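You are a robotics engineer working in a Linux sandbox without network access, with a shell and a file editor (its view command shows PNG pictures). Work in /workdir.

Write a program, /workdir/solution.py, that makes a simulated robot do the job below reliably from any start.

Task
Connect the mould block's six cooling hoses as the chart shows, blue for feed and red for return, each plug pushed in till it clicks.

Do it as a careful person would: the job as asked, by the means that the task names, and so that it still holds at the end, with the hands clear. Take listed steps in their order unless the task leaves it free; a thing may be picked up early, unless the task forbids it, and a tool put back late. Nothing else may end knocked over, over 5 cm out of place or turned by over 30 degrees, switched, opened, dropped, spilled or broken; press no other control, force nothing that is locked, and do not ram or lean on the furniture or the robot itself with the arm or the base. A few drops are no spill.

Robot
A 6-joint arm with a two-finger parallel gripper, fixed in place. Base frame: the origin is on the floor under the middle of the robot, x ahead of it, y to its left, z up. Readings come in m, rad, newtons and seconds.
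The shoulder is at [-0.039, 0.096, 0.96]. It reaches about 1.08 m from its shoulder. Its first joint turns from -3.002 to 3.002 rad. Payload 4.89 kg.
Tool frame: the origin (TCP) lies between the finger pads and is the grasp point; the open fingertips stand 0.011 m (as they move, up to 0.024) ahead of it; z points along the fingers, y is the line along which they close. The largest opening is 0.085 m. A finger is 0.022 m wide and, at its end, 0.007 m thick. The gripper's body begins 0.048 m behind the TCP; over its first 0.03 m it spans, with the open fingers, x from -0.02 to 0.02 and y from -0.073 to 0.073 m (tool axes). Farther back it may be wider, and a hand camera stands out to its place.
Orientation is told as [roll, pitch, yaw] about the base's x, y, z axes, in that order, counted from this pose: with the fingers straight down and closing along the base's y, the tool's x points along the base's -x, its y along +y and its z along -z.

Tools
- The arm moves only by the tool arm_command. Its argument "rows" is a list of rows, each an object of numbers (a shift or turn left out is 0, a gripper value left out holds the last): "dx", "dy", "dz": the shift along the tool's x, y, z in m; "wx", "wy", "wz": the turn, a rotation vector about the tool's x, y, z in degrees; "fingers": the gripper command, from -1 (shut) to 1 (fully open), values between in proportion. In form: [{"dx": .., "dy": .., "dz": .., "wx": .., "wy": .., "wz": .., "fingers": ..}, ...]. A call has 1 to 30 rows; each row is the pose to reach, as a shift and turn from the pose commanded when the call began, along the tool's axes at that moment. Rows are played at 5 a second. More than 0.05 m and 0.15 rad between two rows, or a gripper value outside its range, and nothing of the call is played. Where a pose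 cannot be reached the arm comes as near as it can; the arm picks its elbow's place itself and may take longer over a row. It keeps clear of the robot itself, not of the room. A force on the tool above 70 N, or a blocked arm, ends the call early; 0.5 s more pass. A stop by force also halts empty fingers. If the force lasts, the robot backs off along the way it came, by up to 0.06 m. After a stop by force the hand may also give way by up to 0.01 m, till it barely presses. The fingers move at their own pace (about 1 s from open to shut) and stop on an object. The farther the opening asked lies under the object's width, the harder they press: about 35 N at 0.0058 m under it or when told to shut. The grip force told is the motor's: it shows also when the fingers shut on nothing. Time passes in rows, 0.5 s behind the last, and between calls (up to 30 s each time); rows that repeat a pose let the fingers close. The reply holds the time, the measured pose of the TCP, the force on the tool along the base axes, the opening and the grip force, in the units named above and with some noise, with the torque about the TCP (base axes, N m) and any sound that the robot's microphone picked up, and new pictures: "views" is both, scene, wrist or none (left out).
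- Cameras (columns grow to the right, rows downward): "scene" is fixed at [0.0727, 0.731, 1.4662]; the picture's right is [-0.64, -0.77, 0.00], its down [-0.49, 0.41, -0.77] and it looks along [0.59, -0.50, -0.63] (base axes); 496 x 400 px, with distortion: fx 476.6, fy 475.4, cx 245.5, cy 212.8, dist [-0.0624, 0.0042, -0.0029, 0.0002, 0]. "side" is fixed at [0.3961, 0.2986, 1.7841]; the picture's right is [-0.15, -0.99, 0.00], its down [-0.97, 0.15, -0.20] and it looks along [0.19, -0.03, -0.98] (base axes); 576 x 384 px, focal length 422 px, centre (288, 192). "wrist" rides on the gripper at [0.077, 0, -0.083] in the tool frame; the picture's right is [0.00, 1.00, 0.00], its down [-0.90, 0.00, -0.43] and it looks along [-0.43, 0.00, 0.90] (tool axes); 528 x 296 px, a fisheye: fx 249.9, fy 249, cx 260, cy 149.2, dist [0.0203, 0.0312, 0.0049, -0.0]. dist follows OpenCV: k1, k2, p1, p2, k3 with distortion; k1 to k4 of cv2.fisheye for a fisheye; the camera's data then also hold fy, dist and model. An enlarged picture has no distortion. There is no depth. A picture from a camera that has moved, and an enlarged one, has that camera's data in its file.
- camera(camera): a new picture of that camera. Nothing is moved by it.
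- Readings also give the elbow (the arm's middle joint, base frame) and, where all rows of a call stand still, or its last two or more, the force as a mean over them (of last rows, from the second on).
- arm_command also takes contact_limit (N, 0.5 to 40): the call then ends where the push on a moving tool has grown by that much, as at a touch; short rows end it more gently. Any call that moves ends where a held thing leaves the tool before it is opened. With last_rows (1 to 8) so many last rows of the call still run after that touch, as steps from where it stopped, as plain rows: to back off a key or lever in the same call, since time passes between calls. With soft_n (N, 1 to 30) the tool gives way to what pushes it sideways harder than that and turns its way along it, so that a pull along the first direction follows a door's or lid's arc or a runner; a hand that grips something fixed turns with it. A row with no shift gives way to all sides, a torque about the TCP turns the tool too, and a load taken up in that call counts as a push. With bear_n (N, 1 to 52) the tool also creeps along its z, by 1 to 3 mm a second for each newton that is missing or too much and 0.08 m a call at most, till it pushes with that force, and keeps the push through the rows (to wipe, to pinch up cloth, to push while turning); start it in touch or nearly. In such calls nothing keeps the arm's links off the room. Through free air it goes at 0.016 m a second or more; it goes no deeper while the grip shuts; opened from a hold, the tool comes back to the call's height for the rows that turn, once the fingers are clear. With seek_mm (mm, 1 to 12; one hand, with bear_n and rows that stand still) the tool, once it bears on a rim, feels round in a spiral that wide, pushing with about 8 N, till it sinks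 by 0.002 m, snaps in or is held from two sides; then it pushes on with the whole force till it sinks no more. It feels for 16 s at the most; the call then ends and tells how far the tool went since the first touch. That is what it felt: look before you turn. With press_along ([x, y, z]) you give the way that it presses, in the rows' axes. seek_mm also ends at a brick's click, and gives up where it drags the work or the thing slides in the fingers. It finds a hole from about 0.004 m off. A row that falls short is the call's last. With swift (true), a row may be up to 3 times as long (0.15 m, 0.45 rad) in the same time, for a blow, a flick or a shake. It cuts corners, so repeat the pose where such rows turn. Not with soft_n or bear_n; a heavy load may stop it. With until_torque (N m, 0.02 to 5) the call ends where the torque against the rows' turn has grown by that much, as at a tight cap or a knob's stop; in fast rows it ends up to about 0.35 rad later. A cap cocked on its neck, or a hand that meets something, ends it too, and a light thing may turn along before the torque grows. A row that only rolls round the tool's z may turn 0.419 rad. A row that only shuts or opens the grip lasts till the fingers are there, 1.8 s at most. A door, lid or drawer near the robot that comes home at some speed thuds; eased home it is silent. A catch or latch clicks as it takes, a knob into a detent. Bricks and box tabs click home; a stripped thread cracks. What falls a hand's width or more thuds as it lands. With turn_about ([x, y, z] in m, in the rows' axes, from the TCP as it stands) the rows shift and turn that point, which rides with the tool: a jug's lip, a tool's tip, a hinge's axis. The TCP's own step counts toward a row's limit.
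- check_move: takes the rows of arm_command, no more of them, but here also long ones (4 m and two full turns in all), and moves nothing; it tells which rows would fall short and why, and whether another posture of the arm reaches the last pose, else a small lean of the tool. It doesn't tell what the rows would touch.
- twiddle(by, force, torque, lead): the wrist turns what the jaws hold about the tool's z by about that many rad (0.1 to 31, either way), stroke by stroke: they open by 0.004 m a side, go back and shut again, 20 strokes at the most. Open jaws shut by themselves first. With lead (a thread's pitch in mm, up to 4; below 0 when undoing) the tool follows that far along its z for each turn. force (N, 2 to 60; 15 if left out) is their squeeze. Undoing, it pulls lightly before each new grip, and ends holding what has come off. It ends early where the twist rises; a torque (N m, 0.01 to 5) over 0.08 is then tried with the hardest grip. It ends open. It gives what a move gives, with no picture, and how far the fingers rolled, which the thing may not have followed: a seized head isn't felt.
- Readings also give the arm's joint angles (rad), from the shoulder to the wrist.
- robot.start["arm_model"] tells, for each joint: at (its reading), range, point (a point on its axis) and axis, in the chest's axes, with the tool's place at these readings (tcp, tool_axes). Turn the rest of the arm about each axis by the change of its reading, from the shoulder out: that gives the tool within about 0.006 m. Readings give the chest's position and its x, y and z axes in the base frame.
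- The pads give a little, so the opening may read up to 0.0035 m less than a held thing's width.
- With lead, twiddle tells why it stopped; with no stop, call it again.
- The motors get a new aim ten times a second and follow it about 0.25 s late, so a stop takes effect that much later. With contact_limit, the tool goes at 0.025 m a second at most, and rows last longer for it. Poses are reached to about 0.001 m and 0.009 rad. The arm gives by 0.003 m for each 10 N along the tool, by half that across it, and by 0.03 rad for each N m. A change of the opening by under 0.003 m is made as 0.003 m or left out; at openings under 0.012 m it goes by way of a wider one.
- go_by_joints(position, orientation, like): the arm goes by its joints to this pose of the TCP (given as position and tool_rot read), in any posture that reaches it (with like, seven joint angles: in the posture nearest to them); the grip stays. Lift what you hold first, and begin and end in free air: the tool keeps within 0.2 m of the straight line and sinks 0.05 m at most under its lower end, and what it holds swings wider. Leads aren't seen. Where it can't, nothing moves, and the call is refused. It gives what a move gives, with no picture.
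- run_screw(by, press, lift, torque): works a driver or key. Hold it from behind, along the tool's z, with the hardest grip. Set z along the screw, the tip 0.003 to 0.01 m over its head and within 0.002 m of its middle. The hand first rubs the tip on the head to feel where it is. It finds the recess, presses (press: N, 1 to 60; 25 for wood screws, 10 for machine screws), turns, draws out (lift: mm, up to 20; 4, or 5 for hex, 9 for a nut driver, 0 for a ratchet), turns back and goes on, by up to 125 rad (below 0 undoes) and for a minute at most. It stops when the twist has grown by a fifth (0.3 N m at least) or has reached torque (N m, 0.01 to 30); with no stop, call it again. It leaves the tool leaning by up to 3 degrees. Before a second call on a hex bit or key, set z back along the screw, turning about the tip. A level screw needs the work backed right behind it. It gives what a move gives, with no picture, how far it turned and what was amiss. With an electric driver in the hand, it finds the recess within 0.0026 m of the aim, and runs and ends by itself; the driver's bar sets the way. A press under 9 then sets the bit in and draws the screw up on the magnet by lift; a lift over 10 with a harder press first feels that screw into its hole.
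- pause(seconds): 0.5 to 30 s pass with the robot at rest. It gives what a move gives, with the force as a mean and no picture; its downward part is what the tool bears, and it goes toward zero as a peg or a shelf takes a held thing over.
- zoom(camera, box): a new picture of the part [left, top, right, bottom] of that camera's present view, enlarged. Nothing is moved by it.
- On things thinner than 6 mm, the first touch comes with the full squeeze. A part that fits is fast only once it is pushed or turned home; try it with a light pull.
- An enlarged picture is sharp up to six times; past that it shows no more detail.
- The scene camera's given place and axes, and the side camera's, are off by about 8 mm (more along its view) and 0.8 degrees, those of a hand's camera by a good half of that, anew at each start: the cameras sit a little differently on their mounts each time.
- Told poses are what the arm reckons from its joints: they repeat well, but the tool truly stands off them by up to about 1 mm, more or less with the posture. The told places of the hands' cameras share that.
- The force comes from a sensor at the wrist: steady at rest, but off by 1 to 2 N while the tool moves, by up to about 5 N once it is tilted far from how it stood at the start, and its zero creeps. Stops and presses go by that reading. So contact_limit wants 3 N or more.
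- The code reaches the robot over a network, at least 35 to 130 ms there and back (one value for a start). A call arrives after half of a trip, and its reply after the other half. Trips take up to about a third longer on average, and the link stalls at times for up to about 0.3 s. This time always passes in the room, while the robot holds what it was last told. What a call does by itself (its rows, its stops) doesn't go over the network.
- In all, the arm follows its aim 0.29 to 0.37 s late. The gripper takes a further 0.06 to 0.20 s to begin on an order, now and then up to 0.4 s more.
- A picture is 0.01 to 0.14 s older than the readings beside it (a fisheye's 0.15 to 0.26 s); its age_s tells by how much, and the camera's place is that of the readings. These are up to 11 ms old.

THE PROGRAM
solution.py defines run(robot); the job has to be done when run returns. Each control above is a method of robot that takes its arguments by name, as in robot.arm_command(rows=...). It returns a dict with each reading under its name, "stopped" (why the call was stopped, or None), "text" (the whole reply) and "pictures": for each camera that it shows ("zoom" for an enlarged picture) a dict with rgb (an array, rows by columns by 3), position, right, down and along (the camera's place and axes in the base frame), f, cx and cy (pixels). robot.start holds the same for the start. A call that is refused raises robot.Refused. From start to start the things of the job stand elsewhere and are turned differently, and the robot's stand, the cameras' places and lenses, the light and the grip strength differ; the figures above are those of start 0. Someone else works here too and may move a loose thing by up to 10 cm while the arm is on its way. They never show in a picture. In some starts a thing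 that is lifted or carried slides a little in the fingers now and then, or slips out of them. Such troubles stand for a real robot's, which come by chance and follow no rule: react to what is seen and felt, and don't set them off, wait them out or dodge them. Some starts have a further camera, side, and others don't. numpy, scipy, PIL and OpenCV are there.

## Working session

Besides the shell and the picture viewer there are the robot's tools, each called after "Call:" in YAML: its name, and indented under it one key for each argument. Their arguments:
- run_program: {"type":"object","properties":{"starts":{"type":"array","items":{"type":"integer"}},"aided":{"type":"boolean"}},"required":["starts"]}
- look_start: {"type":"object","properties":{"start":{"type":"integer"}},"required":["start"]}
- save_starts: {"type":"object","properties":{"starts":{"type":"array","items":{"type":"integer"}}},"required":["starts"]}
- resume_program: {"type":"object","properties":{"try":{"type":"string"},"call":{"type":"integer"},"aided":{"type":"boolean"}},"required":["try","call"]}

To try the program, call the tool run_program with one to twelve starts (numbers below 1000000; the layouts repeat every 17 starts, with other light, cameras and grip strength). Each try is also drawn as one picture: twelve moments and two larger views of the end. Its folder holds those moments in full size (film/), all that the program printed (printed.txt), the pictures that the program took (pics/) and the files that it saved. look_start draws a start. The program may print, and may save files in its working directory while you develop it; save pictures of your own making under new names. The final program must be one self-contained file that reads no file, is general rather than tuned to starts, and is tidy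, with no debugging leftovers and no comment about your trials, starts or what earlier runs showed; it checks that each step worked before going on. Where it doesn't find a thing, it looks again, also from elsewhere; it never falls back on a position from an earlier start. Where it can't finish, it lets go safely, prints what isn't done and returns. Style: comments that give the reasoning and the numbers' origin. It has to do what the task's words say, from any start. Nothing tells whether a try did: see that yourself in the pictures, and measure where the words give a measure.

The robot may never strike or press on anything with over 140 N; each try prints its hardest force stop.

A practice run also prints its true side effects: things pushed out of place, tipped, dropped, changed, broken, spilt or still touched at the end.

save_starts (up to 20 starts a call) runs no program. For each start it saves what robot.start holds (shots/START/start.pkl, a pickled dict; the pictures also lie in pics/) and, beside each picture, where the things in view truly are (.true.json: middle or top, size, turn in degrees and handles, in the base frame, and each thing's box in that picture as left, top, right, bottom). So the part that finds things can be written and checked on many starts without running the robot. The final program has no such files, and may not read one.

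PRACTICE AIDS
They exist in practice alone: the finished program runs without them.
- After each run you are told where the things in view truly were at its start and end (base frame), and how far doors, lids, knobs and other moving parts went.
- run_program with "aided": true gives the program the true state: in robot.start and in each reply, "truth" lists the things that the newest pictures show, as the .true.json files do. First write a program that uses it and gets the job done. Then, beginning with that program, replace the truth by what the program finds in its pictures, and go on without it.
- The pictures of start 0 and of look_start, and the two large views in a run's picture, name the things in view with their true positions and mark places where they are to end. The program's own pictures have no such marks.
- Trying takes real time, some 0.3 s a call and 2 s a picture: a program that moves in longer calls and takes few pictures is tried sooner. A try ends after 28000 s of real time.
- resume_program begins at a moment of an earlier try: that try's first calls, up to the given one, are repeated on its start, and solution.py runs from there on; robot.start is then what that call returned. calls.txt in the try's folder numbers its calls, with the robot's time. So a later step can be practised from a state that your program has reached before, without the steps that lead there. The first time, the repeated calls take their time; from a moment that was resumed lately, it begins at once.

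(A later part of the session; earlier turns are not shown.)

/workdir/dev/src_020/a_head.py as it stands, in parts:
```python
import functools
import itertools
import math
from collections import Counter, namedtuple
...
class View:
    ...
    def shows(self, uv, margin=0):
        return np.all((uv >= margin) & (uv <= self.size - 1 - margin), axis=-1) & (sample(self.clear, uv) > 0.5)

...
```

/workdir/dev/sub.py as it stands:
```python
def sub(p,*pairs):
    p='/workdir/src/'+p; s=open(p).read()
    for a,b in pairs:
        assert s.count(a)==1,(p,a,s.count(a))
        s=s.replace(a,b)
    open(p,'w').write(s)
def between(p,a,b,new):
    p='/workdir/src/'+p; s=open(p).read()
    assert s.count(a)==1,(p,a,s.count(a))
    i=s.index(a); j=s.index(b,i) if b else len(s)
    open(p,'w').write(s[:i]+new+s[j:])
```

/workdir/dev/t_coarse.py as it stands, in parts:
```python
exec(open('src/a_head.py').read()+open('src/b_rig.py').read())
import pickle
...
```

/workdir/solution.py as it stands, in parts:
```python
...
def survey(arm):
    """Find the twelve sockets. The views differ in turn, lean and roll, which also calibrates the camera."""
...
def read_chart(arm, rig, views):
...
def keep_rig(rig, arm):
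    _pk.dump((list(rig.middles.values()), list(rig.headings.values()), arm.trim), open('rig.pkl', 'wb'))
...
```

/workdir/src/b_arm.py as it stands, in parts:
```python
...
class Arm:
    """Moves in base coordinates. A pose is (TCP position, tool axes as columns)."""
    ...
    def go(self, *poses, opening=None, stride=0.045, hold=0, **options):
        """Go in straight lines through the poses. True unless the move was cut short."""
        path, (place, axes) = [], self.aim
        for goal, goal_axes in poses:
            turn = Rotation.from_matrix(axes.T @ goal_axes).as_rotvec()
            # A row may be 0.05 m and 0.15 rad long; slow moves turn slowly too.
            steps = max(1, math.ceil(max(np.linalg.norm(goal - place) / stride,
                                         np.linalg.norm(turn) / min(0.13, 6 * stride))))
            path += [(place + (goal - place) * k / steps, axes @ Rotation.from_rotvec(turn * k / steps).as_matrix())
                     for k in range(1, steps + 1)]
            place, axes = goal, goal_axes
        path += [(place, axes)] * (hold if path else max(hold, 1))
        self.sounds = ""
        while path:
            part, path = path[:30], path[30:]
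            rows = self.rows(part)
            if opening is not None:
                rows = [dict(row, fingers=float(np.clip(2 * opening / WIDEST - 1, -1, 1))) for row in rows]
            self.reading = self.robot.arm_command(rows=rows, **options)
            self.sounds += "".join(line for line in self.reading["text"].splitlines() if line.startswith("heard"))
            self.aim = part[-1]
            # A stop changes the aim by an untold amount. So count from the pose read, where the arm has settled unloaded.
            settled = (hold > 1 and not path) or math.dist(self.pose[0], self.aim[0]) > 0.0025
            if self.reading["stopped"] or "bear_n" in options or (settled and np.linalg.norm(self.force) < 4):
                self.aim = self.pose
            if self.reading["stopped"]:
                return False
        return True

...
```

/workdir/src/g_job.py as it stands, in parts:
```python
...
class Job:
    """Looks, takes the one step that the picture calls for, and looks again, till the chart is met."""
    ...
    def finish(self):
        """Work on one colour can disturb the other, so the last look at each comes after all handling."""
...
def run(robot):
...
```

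```bash
cd /workdir && cat src/f_fitter.py
```

```text
# ---------------------------------------------------------------- handling

STAND_OFF = 0.02                 # nose to face for the last picture, in which the mouth still shows over the nose
DEPTH = NOSE_TIP - SLEEVE_HALF   # of the nose in a socket, when the sleeve meets the face
TILT = 0.4                       # a plug held nose up by this has its hose hanging under it, and more in reach
HANG = 0.345                     # that hose is 0.275 long, so from this height it passes over the others
HANGS_ASIDE = 0.062              # lowered, its other plug comes to lie this far to the side
OVER = 0.10                      # a plug this high passes over those that are in
SNAG = 12                        # N; a hose weighs under 1 N, and 11 N draw a plug out of its socket
FIRM = 33                        # N; the catch takes 21 to 30 N, 3 mm before home


class Mishap(Exception):
    """A step didn't work: look again, and go on from what is seen."""


class Fitter:
    """Takes, carries and inserts plugs."""

    def __init__(self, arm, rig):
        self.arm, self.rig = arm, rig
        self.grip = None
        self.origin, self.height = None, OVER                    # where the held thing lay, and how high it is carried
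        self.grips = 0                       # how often the hand has gone down among the hoses

    def move(self, *poses, **options):
        if not self.arm.go(*poses, **options):
            raise Mishap(self.arm.reading["stopped"])

    def hover(self, hold):
        """Bring the open fingers over a hold, coming down along their own line."""
        self.grips += 1
        self.move(backed(hold.pose, 0.15), backed(hold.pose, 0.09), opening=hold.opening)
        self.move(backed(hold.pose, 0.055), contact_limit=6, hold=3)

    def close_on(self, hold, thing, width):
        """Feel down to the hold, or to the bench under it, and shut the fingers on a thing of this width."""
        arm = self.arm
        self.move(backed(hold.pose, 0.055), opening=hold.opening, contact_limit=6)
        on_the_bench = hold.pose[0][2] + tip_reach(hold.opening) * hold.pose[1][2, 2] < self.rig.bench + 0.009
        for _ in range(2):                   # a hose that the knuckles brush gives way to a second push
            arm.go(backed(hold.pose, -0.0035 if on_the_bench else -0.001), contact_limit=6, stride=0.004)
            early = (hold.pose[0] - arm.pose[0]) @ hold.pose[1][:, 2]
            note('descent', bool(arm.reading["stopped"]), round(early * 1000, 1), arm.force)  #D
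            if early < 0.002:
                break
        else:
            raise Mishap("something is in the fingers' way")
        self.move(backed((arm.pose[0], arm.aim[1]), TIP_GAP), hold=1)
        self.move(opening=0, hold=3)
        if abs(arm.width - width) > 0.002:
            raise Mishap("the fingers didn't shut on it")
        self.grip, self.origin, self.height = Grip(thing, arm.pose), thing, OVER

    def take(self, views, plugs, plug, socket):
        """Take a plug by its sleeve, after a close look that shows it is still there."""
        arm, rig = self.arm, self.rig
        self.hover(sleeve_hold(arm, rig, plugs, plug, socket))
        close = arm.picture(NEAR_BOX)
        seen = plug if plug.socket else fit_plug(views + [close] * 2, plug, rig.bench, 0.001)
        match = sleeve_seen([close], seen)
        note('refit', (seen.centre - plug.centre) * 1000, round(seen.heading - plug.heading, 3), round(seen.dip, 2), round(match, 2))  #D
        if match < 0.6:
            raise Mishap("the plug isn't where it was seen")
        plug.centre, plug.axis = seen.centre, seen.axis
        hold = sleeve_hold(arm, rig, plugs, plug, socket)
        note('hold', round(hold.cost * 1000, 1), round(hold.room * 1000, 1), round(hold.opening, 4), Grip(plug, hold.pose).centre, round(Grip(plug, hold.pose).lean, 2), 'roll', round(hold.pose[1][2, 1], 2))  #D
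        self.close_on(hold, plug, 2 * SLEEVE_R)

    def take_hose(self, hold, piece):
        self.hover(hold)
        self.close_on(hold, piece, 2 * HOSE_R)

    def aloft(self, point, height, heading, tilt=0.0):
        """The pose with the held thing at this height over a point, drawn toward the robot as far as the arm needs."""
        centre, axis = np.r_[point[:2], self.rig.bench + height], axis_of(heading, -tilt)
        while self.arm.spare(self.grip.pose(centre, axis)) < 0.008:
            centre = centre - 0.005 * level(heading_of(centre - self.arm.base))
        return self.grip.pose(centre, axis)

    def lift(self, height, tilt=0.0):
        held, self.height = self.grip.plug(self.arm.aim), height
        self.move(backed(self.arm.aim, 0.045), self.aloft(held.centre, height, held.heading, tilt), stride=0.005, contact_limit=SNAG)

    def before(self, name):
        return self.rig.sockets[name] - (STAND_OFF + NOSE_TIP) * self.rig.inward[name]

    def shed(self):
        """Lift on till a hose that is hooked onto the held one slips off, before that moves on."""
        self.move(self.arm.shifted(0.11 * UP - 0.03 * self.rig.ahead), stride=0.015, hold=5)

    def carry_hose(self, name, spread, ridden):
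        """Carry a whole hose to a socket, setting its other plug down spread metres to the left on the way.

        That plug is lowered close to the face, inside the arches: set down outside, it would slide in under them.
        """
        inward, heading = self.rig.inward[name], heading_of(self.rig.inward[name])
        spot = self.rig.sockets[name] - 0.03 * inward + (spread - math.copysign(HANGS_ASIDE, spread)) * self.rig.left
        self.lift(HANG, TILT)
        if ridden:
            self.shed()
        self.move(self.aloft(spot, HANG, heading, TILT), stride=0.025, hold=7)       # let it swing out
        self.move(self.aloft(spot, 0.21, heading, TILT), self.aloft(spot, 0.14, heading, TILT / 2),
                  self.aloft(self.before(name), OVER, heading), stride=0.015)

    def carry_end(self, name):
        """Carry the free end of a hose whose other plug is in."""
        self.lift(OVER)
        self.move(self.aloft(self.before(name), OVER, heading_of(self.rig.inward[name])), stride=0.005, contact_limit=SNAG)

    def drag_out(self):
        """Draw a held hose away from the faces, so that its plugs slide out under the arches before they rise."""
        self.move(backed(self.arm.aim, 0.02), self.arm.shifted(0.1 * (UP - self.rig.ahead)), stride=0.005, contact_limit=SNAG)

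    def set_down(self, place):
        self.arm.go(self.grip.pose(place.centre + 0.002 * UP, place.axis), stride=0.005, contact_limit=6)
        self.let_go()

    def lay_leg(self, place):
        """Swing the free leg of a hose over the arches to a place."""
        self.lift(OVER + 0.02)
        self.move(self.aloft(place.centre, self.height, place.heading), stride=0.005, contact_limit=SNAG)
        self.set_down(place)

    def lay_hose(self, place, side, ridden):
        """Lay a whole hose at a place, with its other leg to this side (1: left).

        The U closes as it hangs. So its other plug, which is on the bench from a height of 0.2 on, is set down wide.
        """
        spot = place.centre + 0.08 * side * left_of(place.axis)
        self.lift(HANG)
        if ridden:
            self.shed()
        self.move(self.aloft(spot, HANG, place.heading), stride=0.025, hold=3)
        self.move(self.aloft(spot, 0.2, place.heading), self.aloft(place.centre, 0.08, place.heading), stride=0.01)
        self.set_down(place)

    def measure_grip(self, mouth=None):
        """Plugs may slide in the fingers, so see how this one sits now."""
        view = self.arm.picture(HELD_BOX)
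        grip = self.grip.measured(view, self.arm.pose, mouth)
        if grip is None:
            raise Mishap("the plug isn't seen in the fingers")
        self.grip, self.arm.jaws_middle = grip, grip.centre[1]
        return view

    def at_depth(self, name, mouth, depth):
        inward = self.rig.inward[name]
        return self.grip.pose(mouth + (depth - NOSE_TIP) * inward, inward, roll_at(self.rig, name))

    def depth_in(self, mouth, inward):
        return (self.grip.plug(self.arm.pose).at(NOSE_TIP) - mouth) @ inward

    def insert(self, name):
        """Line the nose up with the mouth, both seen in one picture so that the camera's errors cancel, and go in."""
        arm, rig, inward = self.arm, self.rig, self.rig.inward[name]
        for _ in range(4):
            self.move(self.at_depth(name, rig.sockets[name], -STAND_OFF), stride=0.005, hold=3, contact_limit=SNAG)
            mouth = seen_mouth(rig, self.measure_grip(rig.sockets[name]), name)
            if self.grip.plug(arm.pose).at(NOSE_TIP)[2] > rig.sockets[name][2] + 0.003:
                continue                     # it has slid so that the nose covers the mouth
            if mouth is None:
                mouth = rig.sockets[name]
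            pose = self.at_depth(name, mouth, 0.009)
            if hand_room(rig, pose, arm.width) < 0 or arm.spare(pose) < 0.005:
                raise Mishap("the plug sits too askew in the fingers")
            self.move(self.at_depth(name, mouth, -0.012), self.at_depth(name, mouth, -0.005), stride=0.006, hold=2)
            free = arm.force
            mouth = self.enter(name, mouth, free)
            if mouth is not None:
                return self.push_home(name, mouth, free)
        raise Mishap("the plug doesn't go in")

    def enter(self, name, mouth, free):
        """Get the nose into the mouth, feeling for that if it meets the face. Gives where it truly is, or None."""
        arm, inward = self.arm, self.rig.inward[name]
        for depth in (0.004, 0.007):         # so far it goes in with 3 N; against the face each mm takes 4 N
            self.move(self.at_depth(name, mouth, depth), stride=0.003, hold=2)
            note('entry', arm.force - free)  #D
            if (free - arm.force) @ inward > 6:
                break
        else:
            return mouth
        blocked = self.depth_in(mouth, inward)
        self.move(self.at_depth(name, mouth, blocked - 0.003), stride=0.003, hold=2)
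        arm.go(hold=5, bear_n=8, seek_mm=4, press_along=(inward @ arm.aim[1]).tolist())
        depth = self.depth_in(mouth, inward)
        note('SEEK', round(blocked * 1000, 1), round(depth * 1000, 1), arm.reading["stopped"])  #D
        return self.grip.plug(arm.pose).at(NOSE_TIP - depth) if depth > min(blocked + 0.003, 0.008) else None

    def push_home(self, name, mouth, free):
        """Push in small steps till the catch is heard. True if the plug is home."""
        arm, inward = self.arm, self.rig.inward[name]
        reach = DEPTH + hand_room(self.rig, self.at_depth(name, mouth, DEPTH), arm.width)
        if reach < DEPTH - 0.0005:           # the fingers would meet the face first: leave the rest to a second grip
            self.move(self.at_depth(name, mouth, reach), stride=0.003, hold=2)
            clicked = False
        else:
            for depth in np.arange(DEPTH + 0.003, DEPTH + 0.02, 0.0025):     # the arm gives by 8 mm at the catch
                self.move(self.at_depth(name, mouth, depth), stride=0.003, hold=2)
                note('push', round(depth, 4), arm.force - free, round(1000 * (self.grip.plug(arm.pose).at(NOSE_TIP) - mouth) @ inward, 1), arm.sounds)  #D
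                clicked = "snap" in arm.sounds or "click" in arm.sounds
                if clicked or (free - arm.force) @ inward > FIRM:
                    break
        self.move((arm.pose[0] + 0.0005 * inward, arm.aim[1]), stride=0.004, hold=0 if clicked else 3)
        if not clicked:
            self.measure_grip()
            clicked = self.depth_in(mouth, inward) > DEPTH - 0.001
        self.let_go()
        return clicked

    def push_again(self, name):
        """Push a plug that was taken in its socket; it may have sagged there, so level it first."""
        self.move(hold=2)
        free = self.arm.force
        self.measure_grip()
        depth = self.depth_in(self.rig.sockets[name], self.rig.inward[name])
        mouth = self.grip.plug(self.arm.pose).at(NOSE_TIP - depth)
        self.move(self.at_depth(name, mouth, depth), stride=0.003)
        return self.push_home(name, mouth, free)

    def draw_out(self, name):
        self.move(self.arm.shifted(-(DEPTH + STAND_OFF) * self.rig.inward[name]), stride=0.004, contact_limit=30)
        self.origin = Plug("", self.before(name) + (SLEEVE_R - SOCKET_HEIGHT) * UP, self.rig.inward[name])

    def let_go(self):
        """Open, and back the hand out along its own line. If a hose hooks on it, give slack, turn, and try again."""
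        arm, self.grip = self.arm, None
        if arm.width < 0.02:
            arm.go(opening=max(arm.width + 0.008, 0.016), hold=3)
        for turn, limit in ((0.4, 8), (-0.8, 8), (0.8, 15), (-0.4, 15), (0.0, 35)):
            if arm.go(backed(arm.aim, max(0.0, self.rig.bench + 0.17 - arm.aim[0][2])), stride=0.005, contact_limit=limit):
                return
            slack = arm.aim[0] + 0.02 * unit(arm.force), Rotation.from_rotvec(turn * UP).as_matrix() @ arm.aim[1]
            arm.go(slack, stride=0.005, contact_limit=limit)
        raise Failed("a hose is caught on the hand")

    def recover(self):
        """After a mishap: leave a plug that is in a socket there, lay anything else back, and lift the hand clear."""
        arm = self.arm
        if self.grip and arm.width > HOSE_R and self.rig.gap(self.grip.plug(arm.pose).at(NOSE_TIP)) > -0.006:
            held = self.grip.plug(arm.aim)
            if self.rig.gap(held.at(NOSE_TIP)) < 0.01:
                arm.go(arm.shifted(-STAND_OFF * held.axis), stride=0.005, contact_limit=SNAG)
            stops = (self.grip.plug(arm.aim), self.origin) if math.dist(held.centre[:2], self.origin.centre[:2]) > 0.04 else ()
            way = [self.aloft(stop.centre, self.height, stop.heading) for stop in stops]
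            arm.go(*way, self.grip.pose(self.origin.centre + 0.002 * UP, self.origin.axis), stride=0.005, contact_limit=8)
        self.let_go()
```

```bash
cd /workdir && cat src/g_job.py; python3 dev/sum.py 024 | grep -E "start(37|64)"
```

```text
# ---------------------------------------------------------------- the job

STATIONS = [((-0.15, 0.25), (0.25, 0.0), (-0.05, -0.22)),        # (lean, roll) of three views from above
            ((0.15, 0.3), (-0.2, 0.0), (0.2, -0.3)),
            ((0.35, 0.12), (-0.1, 0.1), (0.05, -0.35))]
FLUSH = 0.0013                   # a sleeve is seen to 0.7 mm; one that the catch hasn't taken stands 3 mm proud


class Job:
    """Looks, takes the one step that the picture calls for, and looks again, till the chart is met."""

    def __init__(self, arm, rig, links):
        self.arm, self.rig, self.fitter = arm, rig, Fitter(arm, rig)
        # Wide spans first: the narrow hoses can then be laid over them, with room left for their free plugs.
        self.links = sorted(links, key=lambda link: -round(math.dist(rig.sockets[link.left], rig.sockets[link.right]), 2))
        self.views, self.plugs = [], []
        self.clicked = []                    # the sockets whose plugs went home, in that order
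        self.pushes, self.unplugged = Counter(), Counter()       # by socket
        self.tried = []                      # where the hand has taken hold since a plug last went in or out
        self.doubts = 0                      # looks in a row that didn't show what the next step needs

    def middle(self, colour):
        return np.mean([self.rig.sockets[name] for link in self.links if link.colour == colour for name in link[1:]], 0)

    def look(self, colour):
        """Look down on the hoses of one colour; in doubt from other sides, and then over more of the bench."""
        rig = self.rig
        target = self.middle(colour) - 0.03 * rig.ahead - SOCKET_HEIGHT * UP
        targets = [target] + [target + 0.22 * (-1) ** self.doubts * rig.left - 0.04 * rig.ahead] * (self.doubts > 1)
        self.views = [self.arm.look(target, 0.39, WIDE_BOX, rig.heading, lean, roll)
                      for target in targets for lean, roll in STATIONS[self.doubts % 3]]
        believed = [(plug.centre, plug.mate.centre) for plug in self.plugs if plug.mate and not (plug.socket and plug.tethered)]
        believed += [[rig.sockets[name] - SLEEVE_HALF * rig.inward[name] for name in link[1:]] for link in self.links]
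        self.plugs = find_hoses(rig, self.views, believed)
        keep(self.views, self.plugs)  #D

    def avoid(self, place):
        return 0.01 * sum(np.linalg.norm(place - other) < 0.015 for other in self.tried)

    def is_free(self, plug, name):
        """Whether the hand has room at this plug, and its hose will follow it in good order."""
        if sleeve_hold(self.arm, self.rig, self.plugs, plug, name).room - self.avoid(plug.centre) < SQUEEZE:
            return False
        # A loose hose that doesn't lie in its narrow U is twisted, and would be so in the socket too.
        twisted = plug.mate and math.dist(plug.centre, plug.mate.centre) > 0.12 and len(self.tried) < 3
        return plug.tethered or not (twisted or snared(plug, self.plugs))

    def take(self, plug, name):
        self.tried.append(plug.centre)
        self.fitter.take(self.views, self.plugs, plug, name)

    def lay_free(self, plug, piece):
        """Lay the held piece of a hose so that this plug of it can be taken after the next look."""
        rig, others = self.rig, [other for other in self.plugs if other not in (plug, plug.mate)]
        others += [seated(rig, plug.mate.socket)] if plug.tethered else [end for link in self.links for end in arch(rig, link)]
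        place = free_place(self.arm, rig, others, plug, piece, self.middle(plug.colour))
        if plug.tethered:
            self.fitter.lay_leg(place)
        else:
            side = np.sign((plug.hose.mean(0) - piece.centre) @ left_of(piece.axis))
            self.fitter.lay_hose(place, side, bool(crossings(plug, self.plugs)[0]))

    def unplug(self, plug):
        note('UNPLUG', plug.socket)  #D
        self.take(plug, plug.socket)
        self.pushes[plug.socket] = 0
        self.unplugged[plug.socket] += 1
        self.record(plug.socket, False)
        self.fitter.draw_out(plug.socket)
        self.lay_free(plug, plug)

    def move_aside(self, plug):
        """Free a plug by moving its hose. Where a hose that is in at one end won't come free, begin it anew."""
        hold, piece = hose_hold(self.arm, self.rig, self.plugs, plug, self.avoid)
        note('ASIDE', plug.centre, 'hose hold', round(hold.room * 1000, 1), round(np.linalg.norm(piece.centre - plug.centre), 3), piece.centre, round(piece.dip, 2), crossings(plug, self.plugs))  #D
        if plug.tethered and (hold.room < 2 * SQUEEZE or len(self.tried) > 2):
            return self.unplug(plug.mate)
        self.tried.append(piece.centre)
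        self.fitter.take_hose(hold, piece)
        if crossings(plug, self.plugs)[1] and not plug.tethered:
            self.fitter.drag_out()
        self.lay_free(plug, piece)

    def record(self, name, home):
        note('HOME', name, home)  #D
        self.clicked = [other for other in self.clicked if other != name] + [name] * bool(home)
        self.tried = []

    def first_end(self, link, loose):
        """Choose the hose and the end to begin with, such that the hose keeps the U it has, and plug that in."""
        arm, rig, options = self.arm, self.rig, []
        links = [link] + [other for other in self.links if other.colour == link.colour and other != link
                          and other.left not in self.clicked and other.right not in self.clicked]
        for plug in loose:
            name, side = (link.right, 1) if bends_left(plug) else (link.left, -1)
            others = [other for other in self.plugs if other not in (plug, plug.mate)]
            spread, room = landing(arm, rig, others, name, side)
            later = [[other, other.mate or other] for k, other in enumerate(loose) if other in others and other.mate not in loose[:k]]
            free, (riders, arches) = self.is_free(plug, name), crossings(plug, self.plugs)
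            # A hose that lies across this one has to slide off its far end, so the less way it has to go the better.
            under = threaded(riders + arches * free)
            ridden = 0.004 + 0.05 * under if under else 0.0
            # Moving a loose hose aside is a small matter; freeing a plug that has landed badly is a greater one.
            taking = sleeve_hold(arm, rig, self.plugs, plug, name).cost if free else 0.015
            landed = np.interp(room, (-0.003, 0.001, 0.006), (0.03, 0.005, 0.0)) + 0.01 * self.unplugged[name]
            unsure = self.avoid(plug.centre) + 0.005 * (plug.mate is None) + 0.03 * max(0.7 - plug.score, 0)
            cost = taking + ridden + landed + unsure + 0.7 * outlook(arm, rig, later, links)
            options.append((cost, plug, name, spread, free, ridden))
            note('  option', name, plug.centre, 'cost', round(cost * 1000, 1), 'taking', round(taking * 1000, 1), 'landing', round(spread, 3), round(room * 1000, 1), 'ridden', round(ridden * 1000, 1), 'outlook', round(1000 * outlook(arm, rig, later, links), 1))  #D
        _, plug, name, spread, free, ridden = min(options, key=lambda option: option[0])
        note('FIRST', name, plug.centre, round(spread, 3))  #D
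        if not free:
            return self.move_aside(plug)
        self.take(plug, name)
        self.fitter.carry_hose(name, spread, ridden)
        self.record(name, self.fitter.insert(name))

    def second_end(self, plug, name):
        note('SECOND', name, 'lies', (plug.centre - self.rig.sockets[plug.mate.socket]) @ np.array([self.rig.ahead, self.rig.left, UP]).T, round(plug.heading - self.rig.heading, 2), round(plug.dip, 2), round(plug.score, 2))  #D
        if not self.is_free(plug, name):
            return self.move_aside(plug)
        self.take(plug, name)
        self.fitter.carry_end(name)
        self.record(name, self.fitter.insert(name))

    def push_in(self, plug):
        note('PUSH', plug.socket, round(plug.proud * 1000, 1))  #D
        self.pushes[plug.socket] += 1
        self.take(plug, plug.socket)
        self.record(plug.socket, self.fitter.push_again(plug.socket))

    def next_step(self, link):
        """What the last look calls for on this hose: "done", "doubt", or a step to take and its arguments."""
        filled = {plug.socket: plug for plug in self.plugs if plug.socket}
        ends = [filled[name] for name in link[1:] if name in filled]
        for plug in ends:
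            if plug.socket not in self.clicked or plug.proud > FLUSH:
                if self.pushes[plug.socket] < 3:
                    return self.push_in, plug
                if plug.socket not in self.clicked:
                    return self.unplug, plug
        if any(name in self.clicked and name not in filled for name in link[1:]) and self.doubts < 1:
            return "doubt"
        if len(ends) == 2:
            if ends[0].mate is ends[1] or (self.doubts > 1 and not (ends[0].mate and ends[1].mate)):
                return "done"
            return "doubt" if self.doubts < 3 else (self.unplug, max(ends, key=lambda plug: self.clicked.index(plug.socket)))
        if ends:
            mate = ends[0].mate
            if mate and not mate.socket and (mate.score > 0.4 or self.doubts):
                return self.second_end, mate, link.right if ends[0].socket == link.left else link.left
            return "doubt" if self.doubts < 5 else (self.unplug, ends[0])
        loose = [plug for plug in self.plugs if plug.colour == link.colour and not plug.socket
                 and (not plug.mate.socket if plug.mate else self.doubts and plug.score > 0.6)]
        # A hose that isn't seen whole may be tangled with the one that would be taken.
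        whole = sum(plug.colour == link.colour and plug.mate is not None for plug in self.plugs)
        known = whole >= 2 * sum(other.colour == link.colour for other in self.links)
        return (self.first_end, link, loose) if loose and (known or self.doubts > 2) else "doubt"

    def connect(self, colour, tries):
        """Work on the hoses of one colour till a look shows them all right. Gives those that aren't."""
        self.doubts = 0
        while True:
            self.look(colour)
            steps = {link: self.next_step(link) for link in self.links if link.colour == colour}
            undone = [link for link, step in steps.items() if step != "done"]
            link = next((link for link in undone if tries[link] < 30), None)
            if link is None:
                return undone
            tries[link] += 1
            if steps[link] == "doubt":
                note('DOUBT', link)  #D
                self.doubts += 1
                continue
            self.doubts = 0
            try:
                steps[link][0](*steps[link][1:])
            except Mishap as mishap:
                note('MISHAP', mishap)  #D
                self.fitter.recover()

    def finish(self):
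        """Work on one colour can disturb the other, so the last look at each comes after all handling."""
        tries, undone, quiet = Counter(), {}, 0
        for colour in itertools.cycle(("red", "blue")):
            grips = self.fitter.grips
            undone[colour] = self.connect(colour, tries)
            quiet = quiet + 1 if grips == self.fitter.grips else 1
            if quiet == 2:
                return undone["blue"] + undone["red"]


def run(robot):
    arm = Arm(robot)
    try:
        rig, views = survey(arm)
        keep_rig(rig, arm)  #D
        undone = Job(arm, rig, read_chart(arm, rig, views)).finish()
    except Failed as reason:
        print(f"Not done: the hoses aren't all connected, because {reason}.")
        return
    for link in undone:
        print(f"Not done: the {link.colour} hose from {link.left} to {link.right}.")
    if not undone:
        print("All six hoses are connected as the chart shows.")
024_start37 D(-80) 6<-91,26> BLOCKED@66 4(70) BLOCKED@93 SEEK@95:6.1>11.4 E<62,30> 5(105) ASIDE@131 5(105) DOUBT@179 F<121,80> MISHAP@191[something is in the fingers' way] F<124,81> ASIDE@198 F<132,102> ASIDE@216 F<134,135> ASIDE@233 UNPLUG@233:5 NOCLICK @241:pop 5(105) ASIDE@255 5(105) F<130,91> ASIDE@303 F<151,142> BLOCKED@336 SEEK@338:5.9>5.5 BLOCKED@343 SEEK@345:5.8>11.0 NOCLICK PUSH@356:F/6.1 1(-80) B<-91,34> C(110) 2<122,65> A(50) ASIDE@491 A(55) ASIDE@511 3(-50) A<-62,32> |  hoses are connected as the chart shows.
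024_start64 6(80) BLOCKED@40 SEEK@42:5.6>9.6 D<92,37> E(-80) 4<-88,37> 5(105) ASIDE@130 5(105) F<104,43> BLOCKED@192 B(105) 1<97,41> C(110) ASIDE@262 DOUBT@283 DOUBT@289 DOUBT@301 2(-80) C<-1,29> ASIDE@341 UNPLUG@341:2 NOCLICK @349:pop C(110) 2<143,81> A(55) ASIDE@415 A(55) 3<52,28> |  hoses are connected as the chart shows.
```

```bash
cd /workdir && cat dev/rec.py && cat dev/sub.py && cat dev/sum.py && ls dev runs | head -120 && grep -l -i -E "slip|left the tool|moved by" runs/*/printed.txt runs/*/*/printed.txt 2>/dev/null | head
```

```text
import pickle as _pk, time as _tm
np.set_printoptions(precision=4, suppress=True, linewidth=220)
class _Rec:
    def __init__(s, robot):
        s._r = robot; s.start = robot.start; s.Refused = robot.Refused; s.n = 0
        s._f = open('log.pkl', 'wb'); s._put('start', {}, robot.start)
    def _put(s, name, args, o):
        o = dict(o)
        if 'pictures' in o:
            o['pictures'] = {k: dict(P, rgb=cv2.imencode('.png', np.asarray(P['rgb']))[1]) for k, P in o['pictures'].items()}
        _pk.dump((s.n, name, args, o), s._f); s._f.flush(); s.n += 1
    def __getattr__(s, name):
        def call(**kw):
            o = getattr(s._r, name)(**kw)
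            s._put(name, kw, o)
            if name == 'arm_command' and (o['stopped'] or 'heard' in o['text']):
                note(f"    t={o['t']} F={o.get('mean force') or o['ft_force']} w={o['width']}", o['stopped'] or '', *[l for l in o['text'].splitlines() if l.startswith('heard')])
            return o
        return call
_run = run
def run(robot):
    global REC
    REC = _Rec(robot)
    _run(REC)
_notes = open('notes.txt', 'w')
def note(*a):
    print(f'[{REC.n}]', *a, file=_notes, flush=True)
def keep_rig(rig, arm):
    _pk.dump((list(rig.middles.values()), list(rig.headings.values()), arm.trim), open('rig.pkl', 'wb'))
_looks = open('looks.pkl', 'wb')
def keep(views, plugs):
    _pk.dump((REC.n, len(views), [dict(colour=p.colour, centre=p.centre, axis=p.axis, score=p.score, socket=p.socket, hose=p.hose,
              mate=plugs.index(p.mate) if p.mate in plugs else None) for p in plugs]), _looks); _looks.flush()
    nm = lambda p: '?' if p is None else p.socket or 'o'
    note('LOOK', *[p.colour[0] + nm(p) + nm(p.mate) for p in plugs if p.mate not in plugs or plugs.index(p) < plugs.index(p.mate)])
def sub(p,*pairs):
    p='/workdir/src/'+p; s=open(p).read()
    for a,b in pairs:
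        assert s.count(a)==1,(p,a,s.count(a))
        s=s.replace(a,b)
    open(p,'w').write(s)
def between(p,a,b,new):
    p='/workdir/src/'+p; s=open(p).read()
    assert s.count(a)==1,(p,a,s.count(a))
    i=s.index(a); j=s.index(b,i) if b else len(s)
    open(p,'w').write(s[:i]+new+s[j:])
"""sum.py run-prefix : short account of runs"""
import sys,glob,re
for d in sorted(glob.glob(f'/workdir/runs/{sys.argv[1]}*'),key=lambda d:int(d.split('start')[1])):
    out=[]
    for l in open(d+'/notes.txt'):
        n=l.split(']')[0][1:]; w=l.split('] ',1)[1].split()
        if not w: continue
        if w[0]=='FIRST': out.append(f'{w[1]}({float(w[-1])*1000:.0f})')
        elif w[0]=='SECOND':
            v=[float(x) for x in re.findall(r'-?\d+\.\d*',l.split('lies')[1])]; out.append(f'{w[1]}<{v[1]*1000:.0f},{-v[0]*1000:.0f}>')
        elif w[0]=='HOME' and w[2]!='True': out.append('NOCLICK')
        elif w[0]=='MISHAP': out.append(f'MISHAP@{n}[{" ".join(w[1:])[:38]}]')
        elif w[0]=='SEEK': out.append(f'SEEK@{n}:{w[1]}>{w[2]}')
        elif w[0] in('PUSH','UNPLUG'): out.append(f'{w[0]}@{n}:'+'/'.join(w[1:]))
        elif w[0] in('DOUBT','ASIDE'): out.append(f'{w[0].upper()}@{n}')
        elif w[0]=='entry' and abs(float(re.findall(r'-?\d+\.\d*',l)[0]))>5: out.append(f'BLOCKED@{n}')
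        elif 'heard' in l and w[0]!='push' and not l.rstrip().endswith('heard: snap'): out.append(f'@{n}:'+l.split('heard')[1].strip(': \n'))
    print(d.split('/')[-1],' '.join(out),'|',open(d+'/printed.txt').read().strip()[-40:].replace('\n',' '))
dev:
_main.py
asides.py
ba0.py
base0.py
build.py
e1.py
e2.py
e3.py
e4.py
e5.py
e6.py
e7.py
grid.py
held_set.py
lib.py
m1.py
m2.py
m3.py
nt.sh
patch.py
plan.py
rec.py
resume.py
show.py
src_013
src_020
sub.py
sum.py
t_aim.py
t_aim2.py
t_chart.py
t_chart2.py
t_coarse.py
t_crop.py
t_false.py
t_grips.py
t_held.py
t_held0.py
t_held2.py
t_lay.py
t_looks.py
t_over.py
t_plan.py
t_plugs.py
t_prof.py

runs:
002_start0
003_start0
004_start0
005_start0
006_start0
007_start0
008_start0
009_start0
009_start13
009_start7
010_start0
010_start10
010_start11
010_start13
010_start15
010_start2
010_start3
010_start4
010_start6
010_start7
010_start8
010_start9
011_start0
012_start0
012_start9
013_start0
013_start10
013_start2
013_start7
014_start10
015_start10
016_start10
017_start10
018_start0
018_start10
018_start2
018_start7
019_start20
019_start21
019_start23
019_start24
019_start25
019_start30
020_start18
020_start22
020_start26
020_start28
020_start29
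020_start30
020_start31
020_start32
020_start33
020_start40
021_start39
021_start41
021_start47
021_start48
021_start50
022_start50
023_start48
024_start34
024_start36
024_start37
024_start38
024_start42
024_start44
024_start49
024_start57
024_start58
024_start64
```

```bash
cd /workdir && cp -r src dev/src_024 && cat > /tmp/e.py <<'EOF'
exec(open('/workdir/dev/sub.py').read())
sub('a_head.py',("import functools\nimport itertools\n",'''"""Connect the mould block's six cooling hoses as the chart shows.

Everything is found with the hand camera. A survey finds the twelve sockets and calibrates that camera on them, and
the chart is read by matching its signs to the sockets' labels. After that the work is a loop: look down on the
hoses, fit every plug and trace its hose, take the one step that this calls for (plug in a first end, plug in a
second end, push a plug home, free a plug that can't be reached), and look again. So a plug that was moved, slipped
or didn't go home is simply found as it is, and the job ends only when a look shows every hose right.

Lengths are in metres, angles in radians, forces in newtons, and places in the base frame.
"""
import functools
import itertools
'''))
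sub('b_arm.py',("""            self.reading = self.robot.arm_command(rows=rows, **options)
""","""            try:
                self.reading = self.robot.arm_command(rows=rows, **options)
            except self.robot.Refused as refusal:                # nothing has moved
                self.reading = dict(self.reading, stopped=f"the move was refused: {refusal}")
                return False
"""))
between('g_job.py',"def run(robot):",None,'''def run(robot):
    arm = Arm(robot)
    try:
        rig, views = survey(arm)
        keep_rig(rig, arm)  #D
        job = Job(arm, rig, read_chart(arm, rig, views))
    except Failed as reason:
        print(f"Not done: no hose is connected, because {reason}.")
        return
    try:
        undone = job.finish()
    except Failed as reason:
        print(f"Stopped with the fingers open, because {reason}.")
        undone = [link for link in job.links if not {link.left, link.right} <= set(job.clicked)]
    else:
        if not undone:
            print("All six hoses are connected as the chart shows.")
    for link in undone:
        print(f"Not done: the {link.colour} hose from {link.left} to {link.right}.")
''')
EOF
python3 /tmp/e.py && python3 dev/build.py && python3 -m pyflakes solution.py 2>&1 | head
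```

```text
1692 lines
python3.13: No module named pyflakes
```

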